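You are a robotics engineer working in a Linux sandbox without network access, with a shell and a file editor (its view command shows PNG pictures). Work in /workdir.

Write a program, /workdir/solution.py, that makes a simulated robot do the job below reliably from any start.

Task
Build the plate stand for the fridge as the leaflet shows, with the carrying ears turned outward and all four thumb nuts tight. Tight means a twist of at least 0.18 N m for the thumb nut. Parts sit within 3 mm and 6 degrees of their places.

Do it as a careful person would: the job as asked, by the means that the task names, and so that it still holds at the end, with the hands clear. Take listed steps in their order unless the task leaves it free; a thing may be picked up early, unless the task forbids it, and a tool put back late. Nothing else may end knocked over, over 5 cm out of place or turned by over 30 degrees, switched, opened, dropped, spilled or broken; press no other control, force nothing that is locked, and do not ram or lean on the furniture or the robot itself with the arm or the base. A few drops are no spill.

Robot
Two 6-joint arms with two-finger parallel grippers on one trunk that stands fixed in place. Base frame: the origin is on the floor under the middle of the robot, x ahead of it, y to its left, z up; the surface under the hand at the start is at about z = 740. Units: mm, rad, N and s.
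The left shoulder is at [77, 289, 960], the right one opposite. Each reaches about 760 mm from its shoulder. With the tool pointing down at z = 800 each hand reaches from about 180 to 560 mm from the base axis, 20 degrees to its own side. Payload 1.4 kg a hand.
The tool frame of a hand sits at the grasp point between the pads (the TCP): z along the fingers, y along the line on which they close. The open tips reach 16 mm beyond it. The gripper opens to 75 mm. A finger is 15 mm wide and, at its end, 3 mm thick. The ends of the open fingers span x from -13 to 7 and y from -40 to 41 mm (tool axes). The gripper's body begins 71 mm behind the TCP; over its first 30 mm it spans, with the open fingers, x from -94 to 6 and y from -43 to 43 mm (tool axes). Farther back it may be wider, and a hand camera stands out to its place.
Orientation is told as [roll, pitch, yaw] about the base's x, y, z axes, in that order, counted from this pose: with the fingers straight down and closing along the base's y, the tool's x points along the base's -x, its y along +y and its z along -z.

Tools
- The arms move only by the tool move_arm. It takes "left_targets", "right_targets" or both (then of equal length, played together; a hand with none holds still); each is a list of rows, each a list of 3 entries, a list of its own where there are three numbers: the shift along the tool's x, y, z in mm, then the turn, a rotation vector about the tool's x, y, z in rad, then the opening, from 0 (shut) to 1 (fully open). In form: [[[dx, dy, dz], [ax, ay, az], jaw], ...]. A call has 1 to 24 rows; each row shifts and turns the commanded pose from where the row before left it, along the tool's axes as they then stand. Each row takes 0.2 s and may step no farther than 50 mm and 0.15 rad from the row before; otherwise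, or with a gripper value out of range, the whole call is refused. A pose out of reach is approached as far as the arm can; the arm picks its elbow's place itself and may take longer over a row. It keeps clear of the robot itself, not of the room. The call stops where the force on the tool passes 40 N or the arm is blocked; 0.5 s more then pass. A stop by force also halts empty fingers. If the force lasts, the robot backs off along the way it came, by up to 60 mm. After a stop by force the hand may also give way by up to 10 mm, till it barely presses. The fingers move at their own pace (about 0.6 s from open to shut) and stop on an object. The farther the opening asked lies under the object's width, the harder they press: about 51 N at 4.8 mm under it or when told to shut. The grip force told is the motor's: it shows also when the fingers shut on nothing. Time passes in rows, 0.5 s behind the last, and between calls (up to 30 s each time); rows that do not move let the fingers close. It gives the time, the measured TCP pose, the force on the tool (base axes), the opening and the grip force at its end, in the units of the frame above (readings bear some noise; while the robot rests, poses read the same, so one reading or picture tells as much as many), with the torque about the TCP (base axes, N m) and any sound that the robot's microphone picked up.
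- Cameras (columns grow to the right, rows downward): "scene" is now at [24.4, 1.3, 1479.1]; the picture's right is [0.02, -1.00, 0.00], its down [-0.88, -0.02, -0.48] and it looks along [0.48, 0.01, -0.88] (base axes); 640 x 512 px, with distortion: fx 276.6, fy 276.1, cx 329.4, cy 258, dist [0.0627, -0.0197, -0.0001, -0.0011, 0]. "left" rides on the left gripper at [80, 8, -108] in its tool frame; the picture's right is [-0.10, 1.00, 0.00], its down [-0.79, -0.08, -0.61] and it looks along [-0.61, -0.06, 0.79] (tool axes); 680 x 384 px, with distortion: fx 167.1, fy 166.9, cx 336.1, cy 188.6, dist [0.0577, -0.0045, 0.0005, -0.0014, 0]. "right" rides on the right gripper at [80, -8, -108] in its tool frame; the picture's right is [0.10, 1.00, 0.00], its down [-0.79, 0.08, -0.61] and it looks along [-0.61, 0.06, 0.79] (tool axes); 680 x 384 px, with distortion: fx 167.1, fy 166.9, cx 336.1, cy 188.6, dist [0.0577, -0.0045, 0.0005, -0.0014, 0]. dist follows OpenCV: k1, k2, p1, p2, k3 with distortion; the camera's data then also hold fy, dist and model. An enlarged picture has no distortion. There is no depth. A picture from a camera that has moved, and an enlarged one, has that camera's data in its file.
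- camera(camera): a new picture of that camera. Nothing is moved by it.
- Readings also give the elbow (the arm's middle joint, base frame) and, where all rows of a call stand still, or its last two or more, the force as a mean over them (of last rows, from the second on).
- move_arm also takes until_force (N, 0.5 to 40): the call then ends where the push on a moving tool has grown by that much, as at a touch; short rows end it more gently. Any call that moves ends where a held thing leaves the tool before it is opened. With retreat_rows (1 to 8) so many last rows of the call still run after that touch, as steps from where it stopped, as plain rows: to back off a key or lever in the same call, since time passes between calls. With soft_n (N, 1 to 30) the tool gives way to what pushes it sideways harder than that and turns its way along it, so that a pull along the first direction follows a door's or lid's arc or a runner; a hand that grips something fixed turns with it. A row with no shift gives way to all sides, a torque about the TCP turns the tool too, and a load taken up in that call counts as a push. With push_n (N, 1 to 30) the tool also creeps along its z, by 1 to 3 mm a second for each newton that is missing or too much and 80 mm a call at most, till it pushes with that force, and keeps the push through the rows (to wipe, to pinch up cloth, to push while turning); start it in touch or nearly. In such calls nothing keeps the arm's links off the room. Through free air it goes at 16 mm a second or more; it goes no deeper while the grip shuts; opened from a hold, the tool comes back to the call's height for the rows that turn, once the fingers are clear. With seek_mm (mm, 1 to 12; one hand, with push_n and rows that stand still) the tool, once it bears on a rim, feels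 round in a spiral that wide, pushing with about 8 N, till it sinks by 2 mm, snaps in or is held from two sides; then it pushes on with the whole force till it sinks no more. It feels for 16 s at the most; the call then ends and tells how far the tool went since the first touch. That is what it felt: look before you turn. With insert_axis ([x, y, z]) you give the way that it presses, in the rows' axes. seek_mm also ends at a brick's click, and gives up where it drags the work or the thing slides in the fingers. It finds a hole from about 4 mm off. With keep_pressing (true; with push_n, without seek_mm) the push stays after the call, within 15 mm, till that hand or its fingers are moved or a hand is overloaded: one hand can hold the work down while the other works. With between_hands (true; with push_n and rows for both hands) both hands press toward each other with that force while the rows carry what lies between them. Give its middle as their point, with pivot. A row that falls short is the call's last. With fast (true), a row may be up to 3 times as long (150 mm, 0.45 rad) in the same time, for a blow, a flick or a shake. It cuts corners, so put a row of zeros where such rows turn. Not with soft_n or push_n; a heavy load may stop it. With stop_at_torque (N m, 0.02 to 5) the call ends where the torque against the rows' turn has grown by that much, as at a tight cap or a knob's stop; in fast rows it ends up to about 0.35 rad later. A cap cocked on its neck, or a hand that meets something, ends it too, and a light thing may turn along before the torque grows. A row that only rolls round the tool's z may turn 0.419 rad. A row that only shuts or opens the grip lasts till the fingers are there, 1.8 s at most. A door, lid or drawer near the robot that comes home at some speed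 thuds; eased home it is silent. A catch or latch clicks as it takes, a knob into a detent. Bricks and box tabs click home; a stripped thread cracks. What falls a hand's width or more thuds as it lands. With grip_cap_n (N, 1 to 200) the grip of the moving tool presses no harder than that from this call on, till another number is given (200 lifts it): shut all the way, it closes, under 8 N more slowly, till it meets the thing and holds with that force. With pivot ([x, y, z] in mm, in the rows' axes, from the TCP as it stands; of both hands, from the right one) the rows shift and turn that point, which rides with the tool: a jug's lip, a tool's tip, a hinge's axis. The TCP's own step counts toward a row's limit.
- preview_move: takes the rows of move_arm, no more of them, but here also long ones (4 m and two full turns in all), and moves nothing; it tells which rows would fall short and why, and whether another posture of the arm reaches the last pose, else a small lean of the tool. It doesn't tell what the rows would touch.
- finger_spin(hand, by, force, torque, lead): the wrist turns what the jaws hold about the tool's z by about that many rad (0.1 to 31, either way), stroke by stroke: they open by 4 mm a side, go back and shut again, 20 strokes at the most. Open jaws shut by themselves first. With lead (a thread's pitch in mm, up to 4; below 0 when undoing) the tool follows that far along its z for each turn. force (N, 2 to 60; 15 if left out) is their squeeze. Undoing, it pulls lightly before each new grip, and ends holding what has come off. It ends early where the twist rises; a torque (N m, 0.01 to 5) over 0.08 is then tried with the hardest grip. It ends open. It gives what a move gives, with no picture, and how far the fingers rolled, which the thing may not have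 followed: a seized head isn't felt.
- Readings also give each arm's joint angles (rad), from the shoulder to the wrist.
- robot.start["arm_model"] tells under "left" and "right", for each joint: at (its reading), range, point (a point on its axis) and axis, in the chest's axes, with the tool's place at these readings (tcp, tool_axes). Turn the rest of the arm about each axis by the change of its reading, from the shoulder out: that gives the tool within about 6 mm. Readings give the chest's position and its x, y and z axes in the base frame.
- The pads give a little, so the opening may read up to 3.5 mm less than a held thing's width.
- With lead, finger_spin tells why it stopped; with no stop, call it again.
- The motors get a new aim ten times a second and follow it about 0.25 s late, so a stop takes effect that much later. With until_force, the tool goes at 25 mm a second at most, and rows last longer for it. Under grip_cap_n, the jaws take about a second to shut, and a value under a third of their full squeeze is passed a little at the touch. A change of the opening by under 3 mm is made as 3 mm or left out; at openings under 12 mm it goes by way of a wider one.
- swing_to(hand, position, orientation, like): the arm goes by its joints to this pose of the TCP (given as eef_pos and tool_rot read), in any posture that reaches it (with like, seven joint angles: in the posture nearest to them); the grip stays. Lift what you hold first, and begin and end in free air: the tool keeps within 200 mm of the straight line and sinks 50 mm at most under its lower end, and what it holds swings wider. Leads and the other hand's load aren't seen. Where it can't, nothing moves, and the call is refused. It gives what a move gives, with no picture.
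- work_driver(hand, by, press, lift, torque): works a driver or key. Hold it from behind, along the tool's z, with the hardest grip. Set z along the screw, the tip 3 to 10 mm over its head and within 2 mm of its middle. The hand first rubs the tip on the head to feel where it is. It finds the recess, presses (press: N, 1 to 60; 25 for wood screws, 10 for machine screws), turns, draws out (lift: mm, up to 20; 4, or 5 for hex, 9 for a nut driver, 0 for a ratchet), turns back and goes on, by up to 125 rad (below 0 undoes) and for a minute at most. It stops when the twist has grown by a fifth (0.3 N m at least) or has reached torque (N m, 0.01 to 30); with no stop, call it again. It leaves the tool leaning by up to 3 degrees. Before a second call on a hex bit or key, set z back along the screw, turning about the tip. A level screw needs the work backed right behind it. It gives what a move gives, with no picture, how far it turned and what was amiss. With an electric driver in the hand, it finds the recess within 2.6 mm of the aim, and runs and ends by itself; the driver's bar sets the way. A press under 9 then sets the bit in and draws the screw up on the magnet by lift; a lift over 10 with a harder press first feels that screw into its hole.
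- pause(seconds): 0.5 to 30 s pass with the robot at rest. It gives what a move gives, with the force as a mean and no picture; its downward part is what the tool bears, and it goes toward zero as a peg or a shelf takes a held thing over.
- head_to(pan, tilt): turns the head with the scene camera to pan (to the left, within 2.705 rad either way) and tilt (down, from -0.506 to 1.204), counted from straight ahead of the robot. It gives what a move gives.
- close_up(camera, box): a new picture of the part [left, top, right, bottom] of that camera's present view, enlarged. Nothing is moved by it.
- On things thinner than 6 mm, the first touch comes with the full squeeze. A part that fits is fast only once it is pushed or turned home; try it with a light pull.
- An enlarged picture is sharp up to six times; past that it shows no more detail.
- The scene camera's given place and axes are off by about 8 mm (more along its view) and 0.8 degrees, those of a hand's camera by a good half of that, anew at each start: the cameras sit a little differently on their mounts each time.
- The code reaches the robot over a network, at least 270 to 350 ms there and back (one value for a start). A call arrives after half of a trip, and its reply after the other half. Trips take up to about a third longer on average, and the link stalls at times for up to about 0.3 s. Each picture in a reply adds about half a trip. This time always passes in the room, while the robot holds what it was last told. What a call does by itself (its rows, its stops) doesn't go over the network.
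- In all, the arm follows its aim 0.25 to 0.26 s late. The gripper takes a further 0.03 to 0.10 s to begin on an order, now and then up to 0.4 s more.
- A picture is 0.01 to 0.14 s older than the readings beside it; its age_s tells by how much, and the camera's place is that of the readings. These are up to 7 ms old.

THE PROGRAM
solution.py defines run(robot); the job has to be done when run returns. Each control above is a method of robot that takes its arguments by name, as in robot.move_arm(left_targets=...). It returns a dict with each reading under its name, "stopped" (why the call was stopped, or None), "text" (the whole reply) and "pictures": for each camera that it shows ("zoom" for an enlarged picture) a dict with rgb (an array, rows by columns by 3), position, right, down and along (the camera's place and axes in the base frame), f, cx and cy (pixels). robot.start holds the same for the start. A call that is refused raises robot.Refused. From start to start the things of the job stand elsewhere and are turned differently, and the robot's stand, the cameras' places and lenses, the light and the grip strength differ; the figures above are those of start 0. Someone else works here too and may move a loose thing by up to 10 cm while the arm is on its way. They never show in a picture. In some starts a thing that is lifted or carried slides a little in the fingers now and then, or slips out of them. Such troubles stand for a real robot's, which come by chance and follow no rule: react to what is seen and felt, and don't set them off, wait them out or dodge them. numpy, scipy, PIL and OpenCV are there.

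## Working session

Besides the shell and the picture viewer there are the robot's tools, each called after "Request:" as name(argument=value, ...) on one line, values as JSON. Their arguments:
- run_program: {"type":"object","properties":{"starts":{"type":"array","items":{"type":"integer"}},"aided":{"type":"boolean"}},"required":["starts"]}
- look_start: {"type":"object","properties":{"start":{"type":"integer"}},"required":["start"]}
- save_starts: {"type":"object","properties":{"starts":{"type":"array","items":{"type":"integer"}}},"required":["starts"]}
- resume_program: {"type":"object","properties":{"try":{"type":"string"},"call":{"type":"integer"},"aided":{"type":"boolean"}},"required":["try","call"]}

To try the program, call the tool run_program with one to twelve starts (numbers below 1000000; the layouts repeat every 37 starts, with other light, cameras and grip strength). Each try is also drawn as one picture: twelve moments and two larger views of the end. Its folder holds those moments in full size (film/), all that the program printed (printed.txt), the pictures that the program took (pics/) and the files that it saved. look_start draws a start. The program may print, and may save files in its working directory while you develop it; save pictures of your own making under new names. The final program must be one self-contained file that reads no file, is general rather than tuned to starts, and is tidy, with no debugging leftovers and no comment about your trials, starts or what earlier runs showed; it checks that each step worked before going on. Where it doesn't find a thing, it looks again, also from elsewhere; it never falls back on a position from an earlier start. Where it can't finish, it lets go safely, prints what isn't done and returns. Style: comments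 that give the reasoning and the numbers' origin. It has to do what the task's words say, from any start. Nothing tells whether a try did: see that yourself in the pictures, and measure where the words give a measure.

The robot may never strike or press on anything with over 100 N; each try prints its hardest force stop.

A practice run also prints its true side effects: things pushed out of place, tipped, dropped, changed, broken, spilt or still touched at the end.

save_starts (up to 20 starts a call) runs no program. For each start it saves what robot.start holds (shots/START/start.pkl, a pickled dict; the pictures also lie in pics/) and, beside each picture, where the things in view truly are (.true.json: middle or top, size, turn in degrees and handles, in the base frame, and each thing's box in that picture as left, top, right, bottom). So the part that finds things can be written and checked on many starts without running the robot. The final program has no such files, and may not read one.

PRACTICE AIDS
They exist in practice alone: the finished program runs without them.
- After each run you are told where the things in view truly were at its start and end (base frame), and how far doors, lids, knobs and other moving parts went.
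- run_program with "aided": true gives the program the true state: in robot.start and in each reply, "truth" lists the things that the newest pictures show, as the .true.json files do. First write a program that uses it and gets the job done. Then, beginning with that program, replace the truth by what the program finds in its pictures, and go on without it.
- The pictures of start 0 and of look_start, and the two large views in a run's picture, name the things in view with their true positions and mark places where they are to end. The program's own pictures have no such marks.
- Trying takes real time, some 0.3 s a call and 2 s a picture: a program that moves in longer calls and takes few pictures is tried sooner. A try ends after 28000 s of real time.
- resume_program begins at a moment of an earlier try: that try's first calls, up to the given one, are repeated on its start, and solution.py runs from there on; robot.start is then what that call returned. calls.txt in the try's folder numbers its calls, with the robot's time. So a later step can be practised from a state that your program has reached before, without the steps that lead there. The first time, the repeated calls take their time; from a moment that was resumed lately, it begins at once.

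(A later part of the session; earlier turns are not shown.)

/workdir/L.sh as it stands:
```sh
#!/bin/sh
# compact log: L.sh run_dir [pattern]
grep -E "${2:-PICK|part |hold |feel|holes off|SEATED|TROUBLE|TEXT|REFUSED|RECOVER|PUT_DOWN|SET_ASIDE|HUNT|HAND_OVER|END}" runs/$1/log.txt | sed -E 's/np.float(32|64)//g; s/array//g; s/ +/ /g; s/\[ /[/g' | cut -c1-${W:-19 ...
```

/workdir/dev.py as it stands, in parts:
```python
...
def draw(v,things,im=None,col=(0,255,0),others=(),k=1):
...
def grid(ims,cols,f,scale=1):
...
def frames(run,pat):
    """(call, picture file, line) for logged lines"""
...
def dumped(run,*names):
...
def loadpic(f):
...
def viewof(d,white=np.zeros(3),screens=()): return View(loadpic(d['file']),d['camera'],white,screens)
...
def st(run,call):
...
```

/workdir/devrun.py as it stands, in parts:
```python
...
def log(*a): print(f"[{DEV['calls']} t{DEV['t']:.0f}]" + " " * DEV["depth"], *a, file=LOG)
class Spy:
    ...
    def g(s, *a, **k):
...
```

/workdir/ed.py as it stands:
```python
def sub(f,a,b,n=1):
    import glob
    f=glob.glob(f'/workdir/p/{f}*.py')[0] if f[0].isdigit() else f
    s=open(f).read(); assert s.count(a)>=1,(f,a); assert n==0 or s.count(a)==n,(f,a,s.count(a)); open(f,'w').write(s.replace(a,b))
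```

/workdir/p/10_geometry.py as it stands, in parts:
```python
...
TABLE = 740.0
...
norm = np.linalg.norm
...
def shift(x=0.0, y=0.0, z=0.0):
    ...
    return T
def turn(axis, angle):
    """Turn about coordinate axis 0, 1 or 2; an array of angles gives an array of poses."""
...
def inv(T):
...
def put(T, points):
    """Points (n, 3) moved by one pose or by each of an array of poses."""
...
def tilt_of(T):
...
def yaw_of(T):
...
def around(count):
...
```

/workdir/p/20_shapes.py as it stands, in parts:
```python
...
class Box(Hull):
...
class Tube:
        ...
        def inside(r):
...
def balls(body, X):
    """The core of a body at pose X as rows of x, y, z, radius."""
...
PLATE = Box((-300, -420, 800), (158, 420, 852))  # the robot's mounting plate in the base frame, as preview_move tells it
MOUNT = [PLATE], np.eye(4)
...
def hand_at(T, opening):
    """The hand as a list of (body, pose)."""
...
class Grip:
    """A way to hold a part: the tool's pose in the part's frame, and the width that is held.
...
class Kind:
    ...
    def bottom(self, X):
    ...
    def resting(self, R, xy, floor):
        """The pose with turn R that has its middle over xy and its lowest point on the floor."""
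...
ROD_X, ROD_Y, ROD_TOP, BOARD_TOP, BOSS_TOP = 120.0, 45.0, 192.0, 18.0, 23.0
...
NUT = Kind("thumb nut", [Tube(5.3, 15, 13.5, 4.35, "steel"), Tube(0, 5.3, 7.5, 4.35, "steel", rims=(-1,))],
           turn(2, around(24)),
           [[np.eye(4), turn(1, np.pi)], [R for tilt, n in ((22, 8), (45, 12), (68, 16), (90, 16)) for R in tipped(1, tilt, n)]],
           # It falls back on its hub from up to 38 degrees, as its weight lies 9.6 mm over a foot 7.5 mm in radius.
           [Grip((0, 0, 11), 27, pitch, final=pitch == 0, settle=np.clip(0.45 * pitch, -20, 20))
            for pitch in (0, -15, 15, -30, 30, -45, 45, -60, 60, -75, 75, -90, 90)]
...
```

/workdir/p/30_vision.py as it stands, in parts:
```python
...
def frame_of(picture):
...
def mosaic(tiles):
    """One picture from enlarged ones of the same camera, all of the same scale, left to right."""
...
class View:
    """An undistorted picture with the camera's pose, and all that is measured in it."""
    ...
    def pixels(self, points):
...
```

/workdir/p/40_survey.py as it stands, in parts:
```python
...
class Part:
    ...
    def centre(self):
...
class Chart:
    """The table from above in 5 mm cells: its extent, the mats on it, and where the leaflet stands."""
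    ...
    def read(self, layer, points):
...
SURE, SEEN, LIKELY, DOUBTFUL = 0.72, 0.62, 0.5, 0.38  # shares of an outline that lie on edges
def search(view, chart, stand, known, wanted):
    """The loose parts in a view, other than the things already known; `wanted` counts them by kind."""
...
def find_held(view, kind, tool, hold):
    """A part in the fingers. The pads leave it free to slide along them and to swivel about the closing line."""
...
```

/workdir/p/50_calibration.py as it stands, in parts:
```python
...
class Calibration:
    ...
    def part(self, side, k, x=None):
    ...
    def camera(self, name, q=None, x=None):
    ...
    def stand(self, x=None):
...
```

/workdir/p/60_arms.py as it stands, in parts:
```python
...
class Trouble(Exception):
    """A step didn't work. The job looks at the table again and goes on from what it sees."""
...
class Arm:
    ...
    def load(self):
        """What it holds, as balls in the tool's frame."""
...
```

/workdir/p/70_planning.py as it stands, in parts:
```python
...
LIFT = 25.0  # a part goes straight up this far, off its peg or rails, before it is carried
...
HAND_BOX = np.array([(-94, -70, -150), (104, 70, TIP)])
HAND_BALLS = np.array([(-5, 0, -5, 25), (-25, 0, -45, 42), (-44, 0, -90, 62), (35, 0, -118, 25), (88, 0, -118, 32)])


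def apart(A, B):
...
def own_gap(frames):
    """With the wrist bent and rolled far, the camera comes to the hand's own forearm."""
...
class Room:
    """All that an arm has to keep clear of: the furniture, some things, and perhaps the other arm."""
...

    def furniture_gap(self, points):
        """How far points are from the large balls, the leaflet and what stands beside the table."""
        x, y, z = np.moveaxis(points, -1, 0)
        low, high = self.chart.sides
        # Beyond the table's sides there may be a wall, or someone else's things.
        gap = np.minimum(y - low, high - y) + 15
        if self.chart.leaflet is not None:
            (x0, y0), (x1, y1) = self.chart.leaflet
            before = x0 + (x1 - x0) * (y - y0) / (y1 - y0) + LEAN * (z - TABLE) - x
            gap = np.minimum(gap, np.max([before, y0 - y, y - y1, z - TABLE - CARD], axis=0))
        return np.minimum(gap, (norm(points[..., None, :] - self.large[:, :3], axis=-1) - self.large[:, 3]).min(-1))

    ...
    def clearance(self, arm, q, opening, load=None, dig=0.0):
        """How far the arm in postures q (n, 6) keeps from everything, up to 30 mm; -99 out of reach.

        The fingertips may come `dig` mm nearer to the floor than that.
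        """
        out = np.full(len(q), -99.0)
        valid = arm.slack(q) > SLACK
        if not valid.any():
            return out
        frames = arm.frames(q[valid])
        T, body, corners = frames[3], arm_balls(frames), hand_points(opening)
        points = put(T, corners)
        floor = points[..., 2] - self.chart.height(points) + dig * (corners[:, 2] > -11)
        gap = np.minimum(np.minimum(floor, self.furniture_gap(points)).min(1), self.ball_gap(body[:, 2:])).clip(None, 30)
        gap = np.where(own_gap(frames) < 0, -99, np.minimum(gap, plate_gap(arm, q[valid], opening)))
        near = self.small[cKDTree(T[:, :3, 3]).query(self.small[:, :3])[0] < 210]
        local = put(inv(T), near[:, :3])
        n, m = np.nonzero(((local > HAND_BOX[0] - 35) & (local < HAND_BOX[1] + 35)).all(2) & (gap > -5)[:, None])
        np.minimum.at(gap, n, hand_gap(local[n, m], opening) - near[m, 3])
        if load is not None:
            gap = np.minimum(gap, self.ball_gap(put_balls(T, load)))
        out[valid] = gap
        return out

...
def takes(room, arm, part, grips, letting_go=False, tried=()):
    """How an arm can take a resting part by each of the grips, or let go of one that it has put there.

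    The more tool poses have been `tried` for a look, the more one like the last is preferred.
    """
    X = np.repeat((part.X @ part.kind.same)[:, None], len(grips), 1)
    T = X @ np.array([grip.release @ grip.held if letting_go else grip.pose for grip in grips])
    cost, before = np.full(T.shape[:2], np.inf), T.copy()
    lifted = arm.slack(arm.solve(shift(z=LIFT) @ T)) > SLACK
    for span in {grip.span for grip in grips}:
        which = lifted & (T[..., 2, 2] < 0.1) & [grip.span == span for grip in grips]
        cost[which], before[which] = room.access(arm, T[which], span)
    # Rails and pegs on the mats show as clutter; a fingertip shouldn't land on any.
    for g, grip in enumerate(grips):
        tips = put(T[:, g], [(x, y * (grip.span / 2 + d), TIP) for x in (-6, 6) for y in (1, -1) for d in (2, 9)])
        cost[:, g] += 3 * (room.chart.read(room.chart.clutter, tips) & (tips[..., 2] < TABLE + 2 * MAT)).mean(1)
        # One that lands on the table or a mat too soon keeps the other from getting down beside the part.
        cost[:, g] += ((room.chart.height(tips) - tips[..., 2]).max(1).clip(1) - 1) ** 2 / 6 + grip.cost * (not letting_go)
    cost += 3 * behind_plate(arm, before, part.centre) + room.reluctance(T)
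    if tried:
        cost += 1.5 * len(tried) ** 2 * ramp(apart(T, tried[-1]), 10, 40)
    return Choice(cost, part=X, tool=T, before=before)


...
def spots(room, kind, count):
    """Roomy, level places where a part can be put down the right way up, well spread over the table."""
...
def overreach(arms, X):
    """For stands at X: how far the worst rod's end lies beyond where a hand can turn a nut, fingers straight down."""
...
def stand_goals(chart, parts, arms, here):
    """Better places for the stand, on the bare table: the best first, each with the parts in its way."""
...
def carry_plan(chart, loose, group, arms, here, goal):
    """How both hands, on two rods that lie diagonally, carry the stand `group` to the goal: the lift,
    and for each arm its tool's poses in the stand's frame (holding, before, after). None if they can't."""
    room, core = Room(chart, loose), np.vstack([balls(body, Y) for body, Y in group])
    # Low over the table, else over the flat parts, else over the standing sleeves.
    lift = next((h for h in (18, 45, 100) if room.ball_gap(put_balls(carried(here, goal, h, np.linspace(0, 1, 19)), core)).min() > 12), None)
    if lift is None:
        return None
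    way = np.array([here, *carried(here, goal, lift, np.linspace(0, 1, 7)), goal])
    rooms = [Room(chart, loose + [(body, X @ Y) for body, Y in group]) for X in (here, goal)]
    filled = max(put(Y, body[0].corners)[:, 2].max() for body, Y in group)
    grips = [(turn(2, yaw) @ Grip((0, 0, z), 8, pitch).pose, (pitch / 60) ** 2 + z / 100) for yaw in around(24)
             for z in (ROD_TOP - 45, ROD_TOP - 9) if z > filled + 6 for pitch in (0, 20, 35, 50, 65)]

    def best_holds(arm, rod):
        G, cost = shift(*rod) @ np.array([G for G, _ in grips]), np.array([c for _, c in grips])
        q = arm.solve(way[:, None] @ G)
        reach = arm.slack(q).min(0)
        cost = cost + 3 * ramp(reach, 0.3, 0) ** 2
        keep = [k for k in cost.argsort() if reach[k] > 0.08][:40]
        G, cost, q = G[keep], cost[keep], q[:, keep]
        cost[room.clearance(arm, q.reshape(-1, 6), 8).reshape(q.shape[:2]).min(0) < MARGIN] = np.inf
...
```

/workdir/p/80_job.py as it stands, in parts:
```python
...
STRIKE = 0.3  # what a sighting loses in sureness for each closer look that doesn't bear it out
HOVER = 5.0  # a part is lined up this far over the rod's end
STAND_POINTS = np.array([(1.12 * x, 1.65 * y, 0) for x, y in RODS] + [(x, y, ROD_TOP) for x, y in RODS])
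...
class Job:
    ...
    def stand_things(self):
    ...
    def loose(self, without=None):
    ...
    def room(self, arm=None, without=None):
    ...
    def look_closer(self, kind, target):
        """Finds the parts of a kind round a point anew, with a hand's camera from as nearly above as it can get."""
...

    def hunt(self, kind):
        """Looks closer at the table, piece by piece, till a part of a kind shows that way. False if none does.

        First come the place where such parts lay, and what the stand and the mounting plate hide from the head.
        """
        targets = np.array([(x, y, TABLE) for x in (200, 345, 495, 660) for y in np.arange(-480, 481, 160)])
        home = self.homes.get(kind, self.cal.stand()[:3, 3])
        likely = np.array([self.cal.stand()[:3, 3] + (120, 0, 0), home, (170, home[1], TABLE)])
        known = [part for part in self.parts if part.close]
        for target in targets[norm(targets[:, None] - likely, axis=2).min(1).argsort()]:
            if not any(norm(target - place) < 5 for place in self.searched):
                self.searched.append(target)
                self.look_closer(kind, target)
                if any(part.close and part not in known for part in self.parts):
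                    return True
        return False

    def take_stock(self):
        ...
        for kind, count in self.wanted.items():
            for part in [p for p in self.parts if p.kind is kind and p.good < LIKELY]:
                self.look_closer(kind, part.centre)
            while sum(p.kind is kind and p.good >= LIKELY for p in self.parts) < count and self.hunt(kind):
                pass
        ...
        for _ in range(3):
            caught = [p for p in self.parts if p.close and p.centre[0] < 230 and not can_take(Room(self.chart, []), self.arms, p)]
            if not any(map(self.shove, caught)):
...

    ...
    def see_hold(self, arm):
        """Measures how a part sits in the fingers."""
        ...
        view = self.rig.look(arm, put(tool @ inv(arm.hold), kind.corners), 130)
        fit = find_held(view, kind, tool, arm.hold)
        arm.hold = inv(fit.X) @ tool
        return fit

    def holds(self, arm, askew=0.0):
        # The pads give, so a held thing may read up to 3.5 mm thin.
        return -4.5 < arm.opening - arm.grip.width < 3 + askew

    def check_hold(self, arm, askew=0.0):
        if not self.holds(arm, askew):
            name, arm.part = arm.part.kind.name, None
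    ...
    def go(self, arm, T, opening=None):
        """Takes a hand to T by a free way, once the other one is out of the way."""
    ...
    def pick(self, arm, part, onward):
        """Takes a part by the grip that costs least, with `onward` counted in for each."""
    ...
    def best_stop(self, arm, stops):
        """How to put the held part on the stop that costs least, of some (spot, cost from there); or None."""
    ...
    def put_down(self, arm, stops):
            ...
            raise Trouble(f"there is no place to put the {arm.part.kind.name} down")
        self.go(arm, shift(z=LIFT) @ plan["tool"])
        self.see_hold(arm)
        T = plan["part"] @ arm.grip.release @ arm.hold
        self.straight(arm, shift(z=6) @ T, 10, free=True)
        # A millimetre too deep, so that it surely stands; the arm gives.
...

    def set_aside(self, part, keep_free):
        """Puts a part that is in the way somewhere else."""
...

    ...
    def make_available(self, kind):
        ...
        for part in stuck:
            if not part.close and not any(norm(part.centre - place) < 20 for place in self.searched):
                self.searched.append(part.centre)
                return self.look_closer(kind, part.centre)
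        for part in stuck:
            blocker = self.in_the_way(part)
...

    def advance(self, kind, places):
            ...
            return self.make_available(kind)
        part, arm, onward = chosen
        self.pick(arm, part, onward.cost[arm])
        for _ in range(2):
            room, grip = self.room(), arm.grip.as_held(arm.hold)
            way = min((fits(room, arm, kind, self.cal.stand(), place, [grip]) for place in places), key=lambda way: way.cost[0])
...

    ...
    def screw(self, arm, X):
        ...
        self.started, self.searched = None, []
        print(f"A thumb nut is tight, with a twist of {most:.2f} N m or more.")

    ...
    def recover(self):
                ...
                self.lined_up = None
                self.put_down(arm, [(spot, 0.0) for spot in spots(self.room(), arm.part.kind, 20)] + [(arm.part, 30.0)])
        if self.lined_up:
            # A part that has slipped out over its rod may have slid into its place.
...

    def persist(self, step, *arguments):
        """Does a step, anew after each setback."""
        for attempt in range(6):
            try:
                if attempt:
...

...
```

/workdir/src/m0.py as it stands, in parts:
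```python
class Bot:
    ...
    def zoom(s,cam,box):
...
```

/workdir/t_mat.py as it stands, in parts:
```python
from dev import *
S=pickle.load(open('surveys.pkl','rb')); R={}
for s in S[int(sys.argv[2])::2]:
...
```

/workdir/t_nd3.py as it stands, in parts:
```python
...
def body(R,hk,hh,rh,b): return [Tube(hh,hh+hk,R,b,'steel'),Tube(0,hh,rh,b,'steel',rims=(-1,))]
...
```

View /workdir/o.png

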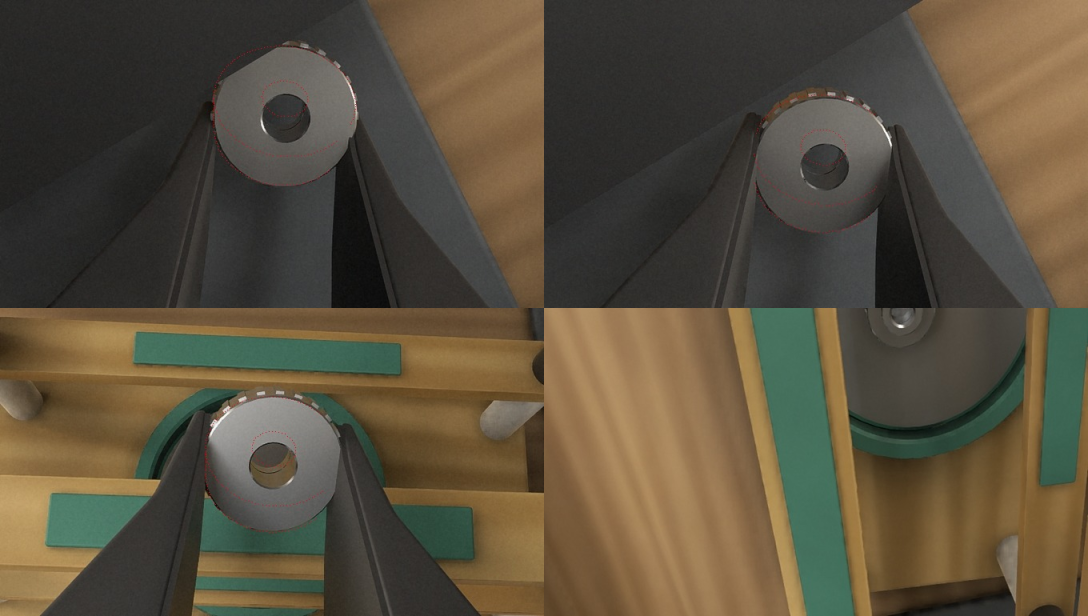

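View /workdir/o2.png

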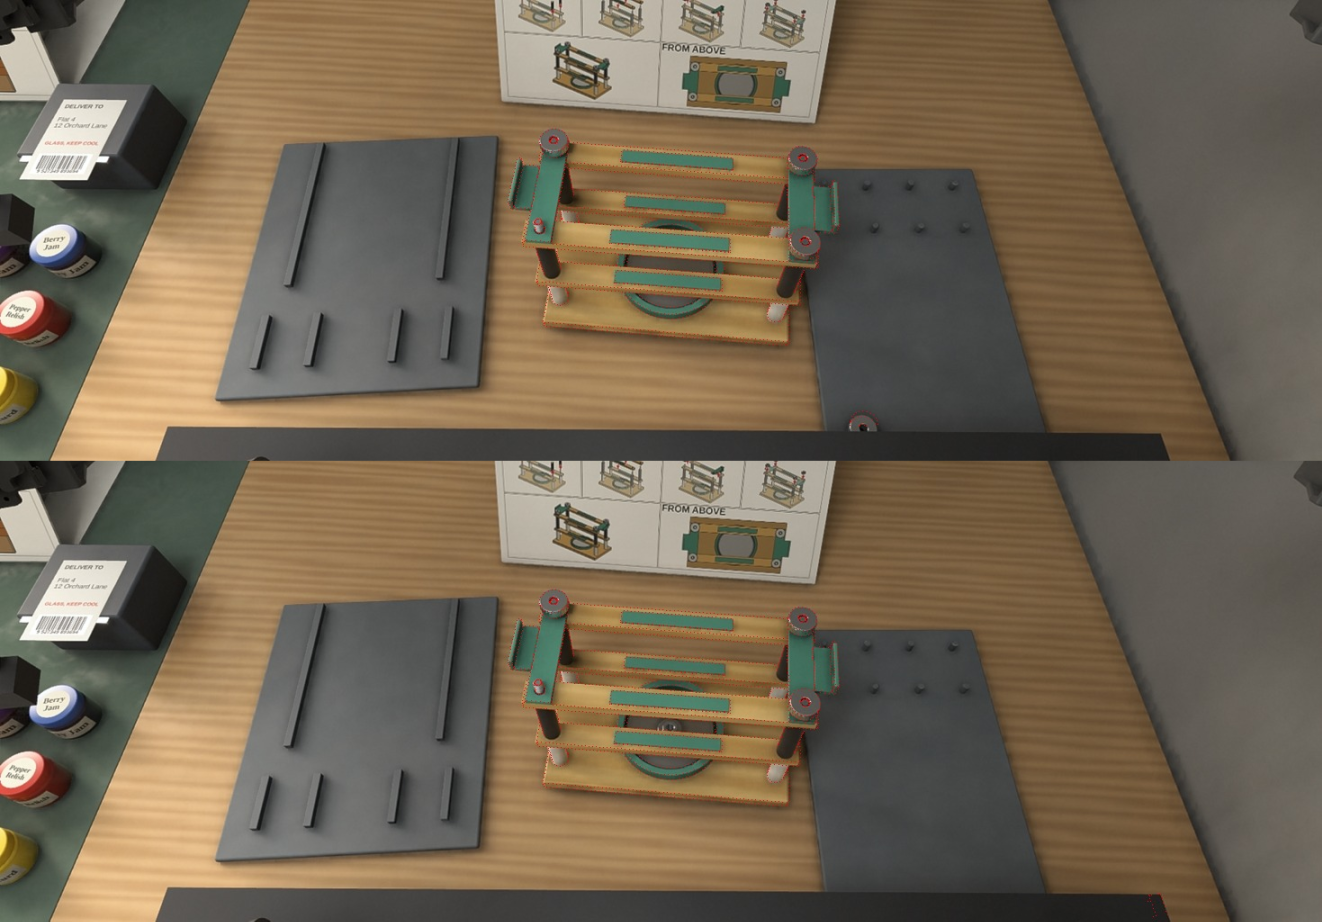

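```bash
cd /workdir && python - <<'EOF'
import re,glob,collections
G=collections.defaultdict(list)
for f in sorted(glob.glob('runs/031_*/log.txt')+glob.glob('runs/026_*/log.txt')):
    L=open(f,errors='ignore').read().split('\n'); kind=None; last=None; out=[]
    for i,l in enumerate(L):
        m=re.search(r'PICK (\w+) (\D+) \[(.*)\]',l)
        if m: kind=m[2]; pos=m[3]; partl=''
        m=re.search(r'part .*moved \[(.*)\] tilt (\d+) ([\d.]+)',l)
        if m: partl=(m[2],m[3],[round(float(x)) for x in m[1].split()])
        m=re.search(r'hold \w+ ([\d.]+) good ([\d.]+)',l)
        if m: last=m
        m=re.search(r'picked pitch (\d+)',l)
        if m:
            G[kind].append(float(last[2]))
            if kind=='thumb nut': out.append(f"{'S' if float(pos.split()[2])>900 else ''}p{m[1]}/t{partl and partl[0]}/g{last[2][1:]}"+(str(partl[2][:2]) if float(pos.split()[2])>900 and partl else ''))
    print(f[5:16],' '.join(out))
import numpy as np
for k,v in G.items(): print(k,len(v),np.percentile(v,[0,2,5,10,25,50]).round(2))
EOF
for a in "28 672 731" "33 548 556" "33 634 642" "29 696 743" "26 648 657"; do set -- $a; echo "== $1"; W=150 ./L.sh 031_start$1 "PICK|part |hold |TROUBLE|SHOVE|CLOSER|straight" | awk -F'[][ ]' -v a=$2 -v b=$3 '$2>=a && $2<=b' | grep -v "straight.*zzz" | cut -c1-135 | sed 's/thumb nut/nut/' | head -24; done
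```

```text
026_start24 p1/t1/g.90 p2/t11/g.99 p2/t1/g.94 p76/t48/g.87 p42/t93/g.95 p42/t91/g.94 p180/t180/g.89 p154/t178/g.79
026_start25 
031_start26 p0/t2/g.00 p1/t0/g.97 p23/t4/g.71 p2/t0/g.92 p45/t10/g.46 p1/t2/g.92
031_start27 p1/t1/g.91 p3/t1/g.85 p21/t9/g.84 Sp1/t1/g.99[1, 1] p71/t/g.54 p72/t/g.48
031_start28 p11/t5/g.91 p0/t1/g.88 p11/t6/g.90 p0/t1/g.90 p1/t2/g.97 p0/t0/g.97 p6/t7/g.93 p180/t179/g.85
031_start29 p1/t2/g.90 p2/t6/g.95 p2/t2/g.88 p0/t1/g.94 p30/t/g.00 p32/t1/g.90 p1/t1/g.87
031_start30 p0/t3/g.96 p2/t1/g.92 p45/t39/g.90 p1/t1/g.96 p62/t51/g.84 p154/t179/g.83
031_start31 
031_start32 p3/t44/g.96 p3/t3/g.95 p1/t1/g.94
031_start33 p1/t1/g.97 p1/t2/g.97 p46/t1/g.91 p1/t1/g.91 p60/t89/g.93 p1/t1/g.90 p1/t0/g.88
031_start34 p3/t3/g.95 p2/t2/g.93 p15/t1/g.95 Sp3/t3/g.96[-2, -1] p76/t37/g.77 Sp2/t3/g.95[-5, -7]
031_start35 p0/t3/g.97 p2/t0/g.90 p45/t1/g.94 p2/t2/g.96 p7/t50/g.97 p2/t1/g.96
031_start36 p1/t1/g.90 p2/t1/g.98 p1/t10/g.96 p1/t1/g.97 p91/t45/g.73
031_start95 p2/t0/g.95 p0/t1/g.00 p12/t0/g.94 p15/t1/g.92 p3/t1/g.90 p130/t90/g.96 p0/t0/g.89
ring 15 [0.59 0.59 0.6  0.61 0.64 0.66]
short sleeve 59 [0.6  0.67 0.85 0.88 0.91 0.95]
bar 56 [0.19 0.59 0.74 0.8  0.9  0.94]
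long sleeve 50 [0.61 0.84 0.86 0.87 0.89 0.92]
ear 31 [0.47 0.6  0.68 0.69 0.74 0.78]
thumb nut 75 [0.   0.47 0.66 0.81 0.89 0.92]
== 28
[676 t1916] part nut [469.17 -106.56 751.74] moved [-11.27 4.11 -1.89] tilt 5 0.70 
[678 t1920] part nut [471.48 -106.64 746.74] moved [2.32 -0.08 -5. ] tilt 18 0.72 
[679 t1923] straight [467.77 -103.56 790.25] off [-1.03 0.32 -0.29] 0.3 deg F [-0.7 0.2 1. ]
[680 t1925] straight [470.67 -105.25 759.05] off [1.14 -0.56 0.03] 0.5 deg F [-0.3 0. 0.4]
[681 t1926] TROUBLE in pick the nut isn't in the hand as it should be [0.72]
[683 t1930] straight [465.17 -101. 828.94] off [-0.64 -0.59 -4.58] 0.7 deg F [-0.6 0.1 -1.7]
[690 t1974] CLOSER [200. -160. 740.] []
[693 t1984] CLOSER [495. -160. 740.] [('th', 472, -110, 761, 89, 0.68)]
[693 t1984] PICK right nut [472.95 -110.47 761.46]
[695 t1999] part nut [475.69 -113.88 759.88] moved [2.74 -3.41 -1.58] tilt 85 0.55 
[697 t2004] part nut [476.03 -104.96 747.87] moved [0.34 8.91 -12.01] tilt 88 0.54 
[697 t2004] TROUBLE in pick the nut can't be taken as it lies [0.42 0.37 0.54 0.49 0.42 0.53]
[701 t2010] TEXT SHOVE nut [476.03 -104.96 747.87]
[703 t2049] straight [460.55 -85.01 767.5 ] off [-1.35 -0.64 1.11] 0.3 deg F [-0.8 -0.3 1.7]
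[705 t2056] straight [476.01 -139.64 830.48] off [-2.6 -0.93 -4.53] 1.0 deg F [0.5 -0.1 -1. ]
[707 t2062] CLOSER [493.53 -135.28 761.37] [('th', 497, -106, 756, 10, 0.75)]
[707 t2062] TEXT SHOVED True [493.53 -135.28 761.37]
[707 t2062] PICK left nut [497.77 -106.13 756.14]
[710 t2084] part nut [496.9 -108.12 748.33] moved [-0.87 -1.99 -7.81] tilt 21 0.66 
[710 t2084] TROUBLE in pick the nut can't be taken as it lies [0.48 0.4 0.64 0.5 0.63 0.66]
[714 t2092] PICK right nut [496.9 -108.12 748.33]
[716 t2128] part nut [496.98 -104.52 744.31] moved [0.08 3.6 -4.02] tilt 19 0.68 
[719 t2137] part nut [497.41 -108.94 742.55] moved [0.43 -4.42 -1.76] tilt 18 0.89 
[719 t2137] TROUBLE in pick the nut can't be taken as it lies [0.89]
== 33
[549 t1626] part nut [380.79 -304.15 754.94] moved [-0.41 -2.27 -0.82] tilt 1 0.93 
[550 t1629] straight [379.7 -321.14 792.63] off [-4.68 0.8 -1.35] 0.2 deg F [0. -0.1 0.5]
[551 t1631] straight [380.93 -308.4 766.33] off [-4.24 1.4 -0.66] 0.4 deg F [0.1 -1.2 0.5]
[552 t1633] straight [385.17 -309.8 767. ] off [-1.29 0.07 0.39] 0.3 deg F [-0.7 0.1 0.7]
[553 t1635] TROUBLE in pick the nut isn't in the hand as it should be [0.93]
[555 t1639] straight [381.09 -337.14 824.27] off [-0.37 0.24 1.91] 0.6 deg F [0.9 -0.1 -1.2]
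== 33
[636 t1913] part nut [462.25 -335.28 761.24] moved [-1.41 3.22 7.52] tilt 79 0.54 
[638 t1916] part nut [463.12 -334.66 763.43] moved [0.87 0.63 2.19] tilt 79 0.42 
[639 t1920] straight [461.47 -342.18 800.98] off [4.07 -0.66 0.82] 0.8 deg F [-1.5 0.9 0. ]
[640 t1922] straight [461.21 -340.81 772.55] off [-1.24 1.4 -0.38] 0.5 deg F [0.1 -0.4 0.3]
[641 t1923] TROUBLE in pick the nut isn't in the hand as it should be [0.27 0.44 0.42 0.35 0.42 0.33]
== 29
[697 t1967] CLOSER [495. 160. 740.] []
[701 t1980] CLOSER [200. -160. 740.] [('th', 171, -112, 748, 12, 0.8)]
[701 t1980] TEXT SHOVE nut [171.61 -112.24 748.56]
[704 t2008] straight [182.85 -93.77 757.64] off [0.53 -0.31 1.29] 0.1 deg F [0.2 -0.6 1.1]
[706 t2014] straight [205.5 -149.16 813.05] off [1.62 1.34 -0.3 ] 0.2 deg F [0. 0. -0.4]
[709 t2022] CLOSER [165.53 -146.71 747.5 ] [('th', 158, -135, 747, 5, 0.91)]
[709 t2022] TEXT SHOVED True [158.9 -135.54 747.63]
[713 t2029] TEXT SHOVE nut [158.9 -135.54 747.63]
[715 t2069] straight [162.15 -117.07 757.64] off [-0.07 0.87 2.34] 0.3 deg F [0.3 0.2 1.8]
[717 t2075] straight [198.35 -172.46 813.05] off [-0.04 0.66 -0.31] 0.8 deg F [-0.7 -0.2 -1.8]
[720 t2082] CLOSER [164.98 -170. 747.5 ] [('th', 156, -172, 747, 4, 0.8)]
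[720 t2082] TEXT SHOVED True [156.12 -172.24 747.56]
[720 t2082] PICK right nut [156.12 -172.24 747.56]
[723 t2103] straight [172.24 -170.53 785.26] off [0.34 -0.2 1.1 ] 0.1 deg F [-0.3 0.2 1.2]
[724 t2105] straight [159.9 -171.68 759.1 ] off [-0.39 -0.6 0.55] 0.1 deg F [0. -1. 1.1]
[726 t2108] straight [159.9 -171.68 784.1 ] off [1.24 0.97 -9.53] 0.1 deg F [1.1 0. -0.8]
[727 t2108] hold right 25.7 good 0.00 n 0 vs grip [1.52 0. 0.29 -0. 0.29 -0. ] 
[729 t2113] hold right 25.7 good 0.87 n 130 vs grip [3.27 -0.53 -1.97 -0.15 -0.05 -0.08] 
[730 t2116] straight [279.98 -160.53 777.8 ] off [0.96 0.43 -6.87] 0.4 deg F [0.4 0.1 1.8]
[731 t2117] straight [279.98 -160.53 770.8 ] off [-1.98 -0.3 -2.69] 0.6 deg F [1.3 -0.2 2. ]
[733 t2121] straight [298.76 -160.53 834.03] off [0.01 -1.11 -8.91] 0.5 deg F [0.3 0.6 -1.2]
[733 t2121] PICK left nut [280. -160. 755.5]
[739 t2140] part nut [279.97 -161.61 756.54] moved [-0.03 -1.61 1.04] tilt 1 0.90 
[740 t2142] straight [280.35 -160.85 796.83] off [1.24 0.29 -2.18] 0.2 deg F [0. 0. 1.1]
== 26
[653 t1754] straight [303.82 186.28 961. ] off [2.74 0.46 -0.91] 0.3 deg F [0.5 -0.2 -0.9]
[653 t1754] PICK right nut [377.42 -108.98 748.32]
[656 t1774] part nut [372.17 -107.26 747.17] moved [-5.24 1.72 -1.16] tilt 10 0.89 
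[656 t1774] TROUBLE in pick the nut can't be taken as it lies [0.89]
```

```bash
cd /workdir && cat > t_a.py <<'EOF'
from dev import *
ims=[]
for run in [r.split('/')[1] for r in sorted(glob.glob('runs/031_*')+glob.glob('runs/026_*'))][int(sys.argv[1])::2]:
    goods={int(m[1]):float(m[2]) for m in re.finditer(r'\[(\d+) t\d+\]\s*hold \w+ [\d.]+ good ([\d.]+)',open(f'runs/{run}/log.txt',errors='ignore').read())}
    for d in dumped(run,'hold'):
        if d['things'] and d['things'][0][0] is NUT and 0<goods[d['call']]<0.78:
            tool=d['tool']; v=viewof(d,screens=[MOUNT][:0]+hand_at(tool,d['opening'])); t0=time.time()
            fit=find_held(v,NUT,tool,d['prior'])
            F=[find_held(v,NUT,tool,g.held) for g in NUT.grips]; k=max(range(len(F)),key=lambda k:F[k].explained); o=F[k]
            ang=lambda X:np.degrees(np.arctan2((inv(tool)@X)[0,2],-(inv(tool)@X)[2,2]))
            print(run,d['call'],'was %.2f e%d %.0f'%(fit.good,fit.explained,ang(fit.X)),'best %.2f e%d %.0f'%(o.good,o.explained,ang(o.X)),'%.0fs'%(time.time()-t0),flush=True)
EOF
export OMP_NUM_THREADS=1; python t_a.py 0 > a0.txt & python t_a.py 1 > a1.txt; wait; cat a0.txt a1.txt
```

```text
031_start26 586 was 0.71 e36 23 best 0.79 e61 54 4s
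031_start26 588 was 0.69 e34 22 best 0.81 e64 55 4s
031_start26 667 was 0.42 e-13 -44 best 0.52 e4 -58 4s
031_start26 669 was 0.43 e-5 -43 best 0.48 e1 -35 3s
031_start34 649 was 0.76 e63 -76 best 0.77 e66 -76 4s
031_start36 621 was 0.72 e50 -91 best 0.73 e57 -92 4s
031_start27 691 was 0.56 e3 71 best 0.98 e45 17 4s
031_start27 707 was 0.48 e4 72 best 0.93 e56 19 4s
031_start27 710 was 0.53 e3 71 best 0.87 e73 17 3s
```

```bash
cd /workdir && W=300 ./L.sh 031_start29 "." | awk -F'[][ ]' '$2>=403 && $2<=416' | cut -c1-300;  W=200 ./L.sh 031_start30 "." | awk -F'[][ ]' '$2>=374 && $2<=420' | grep -v "straight\|travel\|stand " | cut -c1-170; grep -n "^PLATE\|^MOUNT" -B3 -A2 p/20_shapes.py; sed -n 179,204p p/20_shapes.py
```

```text
[404 t1035] straight [352.06 185.69 995.41] off [-0.01 0.08 0.17] 0.4 deg F [-2.2 0.7 -2. ]
[405 t1035] stand left [0.66 0.85 0.85] local [0.72 1.94 -0.2 0.13 -0.09 -0.01] 
[406 t1035] SEATED ear good 0.63 n 425 [-1.29 0.86 -1.13 0.39 -0.31 0.22] 
[406 t1035] STATE saved; cpu 280
[406 t1035] PICK left ear [187.47 284.84 761.22]
[407 t1048] TEXT STRAYED left [22.25 387.04 -126.42 -221.33 -10.12 20.94] [0.05 0.04 2.33 1.23 1.53 0.02] time: 1048.4 | left_eef_pos: [156.6, 288.1, 893.6] | left_contact_force: [-0.3, -0.3, 0.4] | left hand out of reach, approached as far as the arm can: row 12 (row 12: the arm would meet the robo
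[409 t1051] travel left [207.19 284.24 826.59] off [-1.86 0.63 0.32]
[410 t1051] part ear [186.25 286.93 755.89] moved [-1.21 2.09 -5.33] tilt 1 0.82 
[411 t1056] straight [188.63 286.18 791.84] off [-2.21 0.63 -0.33] 0.4 deg F [0.6 0.7 1.4]
[412 t1058] straight [174.96 287.26 763.14] off [-1.88 0.55 0.76] 0.3 deg F [0.8 1.5 1. ]
[414 t1062] straight [174.96 287.26 788.14] off [0.75 -0.57 -2.42] 0.6 deg F [0.2 0.5 -1.4]
[415 t1062] hold left 47.2 good 0.79 n 226 vs grip [3.18 -0.02 2.08 -0.44 -2.72 0.44] 
[415 t1062] picked pitch 22
[415 t1062] PUT_DOWN
[416 t1070] travel left [320.02 355.04 787.61] off [-1.72 0.39 1.15]
[374 t987] hold left 22.9 good 0.82 n 380 vs grip [1.17 0.13 1.8 1.31 -1.08 -1.04] 
[375 t987] holes off [0.34 -4.18 0.32 -0.82] z [193.16 193.16] tilt 1.0 
[377 t991] hold left 22.9 good 0.83 n 383 vs grip [3.62 0.16 -0.46 1.28 -1.25 -1.09] 
[379 t993] holes off [2.48 0.09 2.47 1.14] z [194.43 196.19] tilt 0.5 
[380 t999] feel 2.0 off [3.8 -0.91 7.34 1.67 -0.79 6.22] F [1.9 -0.9 5.1]
[382 t1001] hold left 22.9 good 0.80 n 434 vs grip [3.42 0.19 -0.14 1.52 -1.66 -1.21] 
[383 t1001] holes off [-0.43 -5.52 -0.45 -2.54] z [193.32 193.09] tilt 1.1 
[385 t1005] hold left 22.9 good 0.83 n 436 vs grip [4.39 0.21 -0.94 1.6 -1.8 -1.35] 
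[387 t1008] holes off [-0.5 0.57 -0.5 0.05] z [197.37 198.46] tilt 0.4 
[388 t1013] feel 3.0 off [2.3 -3.31 9.28 1.42 -3.28 6.16] F [0.7 0.2 2.4]
[390 t1015] hold left 22.9 good 0.81 n 444 vs grip [3.35 0.22 0.04 1.68 -2.67 -1.36] 
[391 t1015] holes off [-0.23 -4.69 -0.24 -2.73] z [193.41 193.63] tilt 1.0 
[393 t1019] hold left 22.9 good 0.80 n 446 vs grip [3.5 0.19 0.11 1.76 -2.77 -1.5 ] 
[395 t1022] holes off [1.54 0.31 1.54 1.44] z [193.55 194.5 ] tilt 0.5 
[396 t1027] feel 2.0 off [3.95 -1.78 8.9 2.14 -1.69 5.83] F [0.9 1.3 5.2]
[398 t1030] hold left 22.9 good 0.79 n 453 vs grip [2.39 0.17 1.13 1.81 -3.55 -1.52] 
[399 t1030] holes off [0.09 -4.19 0.08 -2.44] z [193.63 193.67] tilt 1.3 
[401 t1034] hold left 22.9 good 0.76 n 454 vs grip [2.68 0.19 0.87 1.79 -3.61 -1.54] 
[403 t1036] holes off [-0.06 -0.31 -0.06 -0.35] z [193.71 193.76] tilt 0.6 
[404 t1042] feel 3.0 off [4.05 -3.31 9.11 3.62 -3.31 5.19] F [1.5 -2.1 2.5]
[406 t1045] hold left 22.9 good 0.79 n 468 vs grip [1.73 0.14 2.05 2. -4.89 -1.68] 
[407 t1045] holes off [-2. -5.28 -2. -4.76] z [193.44 193.34] tilt 2.1 
[409 t1048] hold left 22.9 good 0.78 n 416 vs grip [1.67 0.15 2.06 1.93 -4.97 -1.68] 
[409 t1048] TROUBLE in seat the bar doesn't go on [0.78 0.78 0.43 0.53 0. 0.29]
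[409 t1048] RECOVER
[414 t1056] survey [293.68 56.63] 86 [('ea', 289, 384, 764, 3, 0.75), ('ea', 307, 259, 761, 2, 0.7), ('th', 345, -107, 752, 52, 0.82), ('th', 461, -325, 755, 3, 0.78), ('
[414 t1056] PUT_DOWN
[416 t1068] hold left 22.9 good 0.80 n 416 vs grip [1.78 0.15 2.12 2.26 -4.88 -2.03] 
[418 t1073] LET_GO
[420 t1077] STATE saved; cpu 299
[420 t1077] PICK left bar [460. 40. 745.5]
138-                       ((-35, -52, 20), (-52, -94, 29), (-62, -94, 29)))]
139-PALM = [Box((-94, -43, -105), (6, 43, -62)), Box((-75, -31, -150), (-13, 31, -105)),
140-        Box((-13, -16, -126), (76, 16, -112)), Box((71, -22, -135), (104, 22, -102))]
141:PLATE = Box((-300, -420, 800), (158, 420, 852))  # the robot's mounting plate in the base frame, as preview_move tells it
142:MOUNT = [PLATE], np.eye(4)
143-MIRROR = np.diag([1.0, -1.0, 1.0, 1.0])
144-


class Kind:
    """A kind of part. `same` lists turns that change nothing, `rests` how it may lie, in groups from the usual to the rare."""

    def __init__(self, name, body, same, rests, grips, holes=((0, 0),)):
        self.name, self.body, self.same, self.rests, self.grips = name, body, np.array(same), rests, grips
        self.holes = np.array([(x, y, 0.0) for x, y in holes])
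        self.corners = np.vstack([s.corners for s in body])
        self.middle = (self.corners.min(0) + self.corners.max(0)) / 2
        self.size = norm(self.corners - self.middle, axis=1).max()
        self.round = len(self.same) > 2

    def centre(self, X):
        return put(X, self.middle)

    def bottom(self, X):
        return put(X, self.corners)[:, 2].min()

    def resting(self, R, xy, floor):
        """The pose with turn R that has its middle over xy and its lowest point on the floor."""
        return shift(*(xy[:2] - self.centre(R)[:2]), floor - self.bottom(R)) @ R


def tipped(axis, degrees, count):
    return list(turn(2, around(count)) @ turn(axis, np.radians(degrees)))
```

```bash
cd /workdir && cat > e1.py <<'EOF'
exec(open('ed.py').read())
# elbow
sub('70','''    def furniture_gap(self, points):
        """How far points are from the large balls, the leaflet and what stands beside the table."""
        x, y, z = np.moveaxis(points, -1, 0)
        low, high = self.chart.sides
        # Beyond the table's sides there may be a wall, or someone else's things.
        gap = np.minimum(y - low, high - y) + 15
''','''    def side_gap(self, points):
        """Beyond the table's sides there may be a wall, or someone else's things."""
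        return np.minimum(points[..., 1] - self.chart.sides[0], self.chart.sides[1] - points[..., 1]) + 15

    def furniture_gap(self, points):
        """How far points are from the large balls, the leaflet and what stands beside the table."""
        x, y, z = np.moveaxis(points, -1, 0)
        gap = self.side_gap(points)
''')
sub('70','''        gap = np.where(own_gap(frames) < 0, -99,''','''        gap = np.minimum(gap, (self.side_gap(put(frames[0], ELBOW_BALLS[:, :3])) - ELBOW_BALLS[:, 3]).min(1))
        gap = np.where(own_gap(frames) < 0, -99,''')
sub('70','''(88, 0, -118, 32)])
''','''(88, 0, -118, 32)])
ELBOW_BALLS = np.array([(0, 0, 0, 70), (0, 0, 60, 60)])  # the joint, and the forearm's rear end; generous, as walls aren't seen
''')
# carry
sub('70','''    room, core = Room(chart, loose), np.vstack([balls(body, Y) for body, Y in group])
''','''    room, core = Room(chart, loose), np.vstack([balls(body, Y) for body, Y in group])
    filled = max(put(Y, body[0].corners)[:, 2].max() for body, Y in group)
    grips = [(turn(2, yaw) @ Grip((0, 0, z), 8, pitch).pose, (pitch / 60) ** 2 + z / 100) for yaw in around(24)
             for z in (ROD_TOP - 45, ROD_TOP - 9) if z > filled + 6 for pitch in (0, 20, 35, 50, 65)]
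''')
sub('70','''    if lift is None:
        return None
''','''    if lift is None or not grips:
        return None
''')
sub('70','''for X in (here, goal)]
    filled = max(put(Y, body[0].corners)[:, 2].max() for body, Y in group)
    grips = [(turn(2, yaw) @ Grip((0, 0, z), 8, pitch).pose, (pitch / 60) ** 2 + z / 100) for yaw in around(24)
             for z in (ROD_TOP - 45, ROD_TOP - 9) if z > filled + 6 for pitch in (0, 20, 35, 50, 65)]
''','''for X in (here, goal)]
''')
# release only where the part may right itself
sub('70','''    T = X @ np.array([grip.release @ grip.held if letting_go else grip.pose for grip in grips])
''','''    # Only on the table is there room for a part to right itself.
    settles = tilt_of(part.X) < 0.1 and part.centre[2] < TABLE + 50
    T = X @ np.array([(grip.release @ grip.held if settles else grip.held) if letting_go else grip.pose for grip in grips])
''')
sub('80','''        self.go(arm, shift(z=LIFT) @ plan["tool"])
        self.see_hold(arm)
        T = plan["part"] @ arm.grip.release @ arm.hold
''','''        released = plan["tool"] @ inv(arm.hold)
        self.go(arm, shift(z=LIFT) @ plan["tool"])
        self.see_hold(arm)
        T = released @ arm.hold
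''')
sub('80','''    def set_aside(self, part, keep_free):''','''    def empty(self, arm):
        """Puts down what a hand holds: the right way up if it can, else in another way to lie, else back where it was."""
        kind = arm.part.kind
        places = spots(self.room(), kind, 80)
        tipped_over = (Part(kind, kind.resting(R, place.centre, kind.bottom(place.X)))
                       for place in places[:15] for rests in kind.rests[1:] if kind.round for R in rests)
        for group in (places, tipped_over, [arm.part]):
            stops = list(itertools.islice(((place, 0.0) for place in group if self.best_stop(arm, [(place, 0.0)])), 8))
            if stops:
                break
        self.put_down(arm, stops)

    def set_aside(self, part, keep_free):''')
sub('80','''                self.put_down(arm, [(spot, 0.0) for spot in spots(self.room(), arm.part.kind, 20)] + [(arm.part, 30.0)])
''','''                self.empty(arm)
''')
# a nut that sits otherwise
sub('80','''        fit = find_held(view, kind, tool, arm.hold)
        arm.hold = inv(fit.X) @ tool
        return fit
''','''        fit = find_held(view, kind, tool, arm.hold)
        if kind is NUT and 0 < fit.good < SURE:
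            # How a nut is tilted is easy to mistake while it lies on the table.
            other, grip = max(((find_held(view, kind, tool, grip.held), grip) for grip in kind.grips), key=lambda o: o[0].explained)
            if other.good > max(fit.good + 0.2, SURE):
                arm.grip, arm.hold = grip, inv(other.X) @ tool
                raise Trouble("the nut sits otherwise than it was meant to")
        arm.hold = inv(fit.X) @ tool
        return fit
''')
sub('80','''        part, arm, onward = chosen
        self.pick(''','''        part, arm, onward = chosen
        if part.centre[0] < BY_PLATE and self.is_unchecked(part):
            return self.check(part)
        self.pick(''')
sub('80','''            if not part.close and not any(norm(part.centre - place) < 20 for place in self.searched):
                self.searched.append(part.centre)
                return self.look_closer(kind, part.centre)
''','''            if self.is_unchecked(part):
                return self.check(part)
''')
sub('80','''    def hunt(self, kind):''','''    def is_unchecked(self, part):
        return not part.close and not any(norm(part.centre - place) < 20 for place in self.searched)

    def check(self, part):
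        self.searched.append(part.centre)
        self.look_closer(part.kind, part.centre)

    def hunt(self, kind):''')
sub('80','''HOVER = 5.0''','''BY_PLATE = PLATE.hi[0] + 72  # nearer than this, the mounting plate may hide a part from the head and from a hand that takes it
HOVER = 5.0''')
sub('80','''            for part in [p for p in self.parts if p.kind is kind and p.good < LIKELY]:
                self.look_closer(kind, part.centre)
''','''            for part in [p for p in self.parts if p.kind is kind and (p.good < LIKELY or p.centre[0] < BY_PLATE)]:
                if part in self.parts and not part.close:
                    self.look_closer(kind, part.centre)
''')
sub('80','p.close and p.centre[0] < 230 and','p.close and p.centre[0] < BY_PLATE and')
sub('80','for attempt in range(6):\n            try:','for attempt in range(10):\n            try:')
EOF
python e1.py; cat > t_a.py <<'EOF'
from dev import *
S=pickle.load(open('surveys.pkl','rb'))
files=sorted(glob.glob('runs/031_start27/pics/*zoom.png')); d=[d for d in dumped('031_start27','survey') if d['call']==725][0]
i=files.index(d['file']); P=mosaic([loadpic(f) for f in files[i-2:i+1]]); job=st('031_start27',725)
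v=View(P,d['camera'],job.rig.whites['scene'],[MOUNT]); th=job.stand_things(); c=Chart(v,th)
F=search(v,c,job.cal.stand(),th,{NUT:4}); im=v.rgb[...,::-1].copy()
for p in F: print(p.centre,p.good,tilt_of(p.X)); draw(v,[p.thing],im)
k=np.uint8(np.dstack([v.colours['steel'],v.colours['black'],v.free])*255)
grid([im[-130:],k[-130:]],1,'o.png')
EOF
OMP_NUM_THREADS=1 python t_a.py
```

```text
[ 167.97 -497.06  752.23] 0.9256097674369812 0.9493613352857435
[150.75 499.23 752.36] 0.7518208026885986 0.9717753393388575
```

View /workdir/o.png

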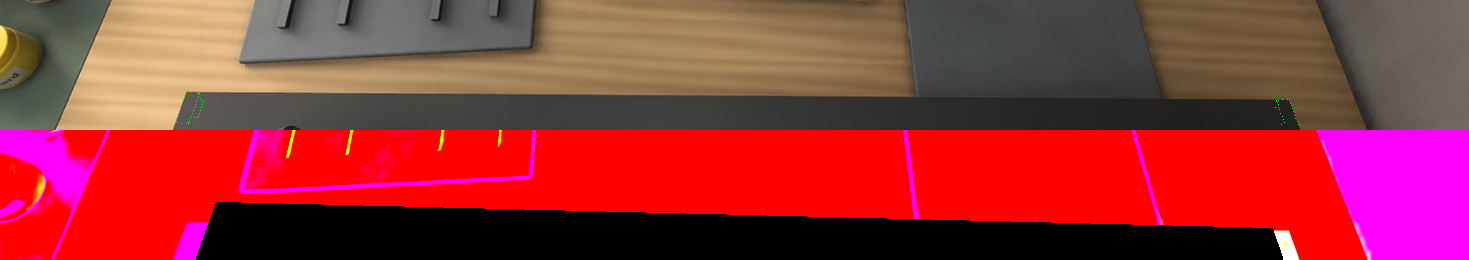

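```bash
cd /workdir && cat > t_a.py <<'EOF'
from dev import *
S=pickle.load(open('surveys.pkl','rb')); out=[]
for s in [s for s in S if s['call']<12][::2]:
    v=View(s['P'],frame_of(s['P']),s['white'],[])
    ys=np.arange(-520,521,2.0); P=np.array([(135,y,852) for y in ys]); u=v.pixels(P)
    if not v.inside(u).all(): continue
    L=v.read(v.colours['wood'],u)<0.5; k=len(ys)//2
    a=k-np.argmin(L[k::-1]); b=k+np.argmin(L[k:])
    xs=np.arange(120,200,1.0); u=v.pixels(np.array([(x,40,852) for x in xs])); w=v.read(v.colours['wood'],u)>0.5
    if ys[a]<-300 and ys[b]>300: out.append((ys[a],ys[b],xs[w.argmax()]))
print(np.array(out).T, np.median(out,0))
EOF
OMP_NUM_THREADS=1 python t_a.py
```

```text
[[-432.]
 [ 430.]
 [ 166.]] [-432.  430.  166.]
```

```bash
cd /workdir && cat > e1.py <<'EOF'
exec(open('ed.py').read())
sub('20','''MOUNT = [PLATE], np.eye(4)''','''MOUNT = [Box((-300, -440, 800), (162, 440, 852))], np.eye(4)  # and with its rim, as it hides things from the cameras''')
EOF
python e1.py; cat > t_goal.py <<'EOF'
from dev import *
S=pickle.load(open('surveys.pkl','rb')); seen=set(); todo=[]
for s in S[::-1]:
    lay=int(s['run'].split('start')[1])%37
    if lay not in seen and s['call']<12: seen.add(lay); todo.append((lay,s))
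if sys.argv[1]=='0': print('missing',set(range(37))-seen)
for lay,s in sorted(todo,key=lambda t:t[0])[int(sys.argv[1])::2]:
    job=st(s['run'],0); v=View(s['P'],job.cal.camera('scene'),s['white'],[MOUNT]); job.chart=Chart(v,job.stand_things()+job.loose())
    here=job.cal.stand(); o=overreach(job.arms,here); msg=''
    if o>8:
        msg='NO PLAN'
        for n,(goal,bl) in enumerate(itertools.islice(stand_goals(job.chart,job.parts,job.arms,here),30)):
            plan=carry_plan(job.chart,[p.thing for p in job.parts if p not in bl],job.group,job.arms,here,goal)
            if plan: msg=f'{n} {goal[:2,3]} {int(np.degrees(yaw_of(goal)))} over {int(overreach(job.arms,goal))} {[p.kind.name for p in bl]} lift {plan[0]}'; break
    print(lay,s['run'],here[:2,3].round(),int(np.degrees(yaw_of(here))),'over %.0f'%o,msg,flush=True)
EOF
export OMP_NUM_THREADS=1; python t_goal.py 0 > a0.txt 2>&1 & python t_goal.py 1 > a1.txt 2>&1; wait; cat a0.txt a1.txt | sort -n
```

```text
                                                                             ~~~^^^^^^^^^^^^^^^^^^^^^^^^^^^^^^^^^^^^^^
                                                                             ~~~^^^^^^^^^^^^^^^^^^^^^^^^^^^^^^^^^^^^^^
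    fs=sorted(int(f[:-4]) for f in os.listdir(f'/workdir/runs/{run}/st')); c=max([f for f in fs if f<=call] or fs[:1]); return loadjob(f'/workdir/runs/{run}/st/{c}.pkl')
    fs=sorted(int(f[:-4]) for f in os.listdir(f'/workdir/runs/{run}/st')); c=max([f for f in fs if f<=call] or fs[:1]); return loadjob(f'/workdir/runs/{run}/st/{c}.pkl')
    job=st(s['run'],0); v=View(s['P'],job.cal.camera('scene'),s['white'],[MOUNT]); job.chart=Chart(v,job.stand_things()+job.loose())
    job=st(s['run'],0); v=View(s['P'],job.cal.camera('scene'),s['white'],[MOUNT]); job.chart=Chart(v,job.stand_things()+job.loose())
  File "/workdir/dev.py", line 37, in st
  File "/workdir/dev.py", line 37, in st
  File "/workdir/t_goal.py", line 8, in <module>
  File "/workdir/t_goal.py", line 8, in <module>
Traceback (most recent call last):
Traceback (most recent call last):
ValueError: max() iterable argument is empty
ValueError: max() iterable argument is empty
missing {0, 1, 3, 4, 6, 8, 10, 12, 15, 16, 18}
```

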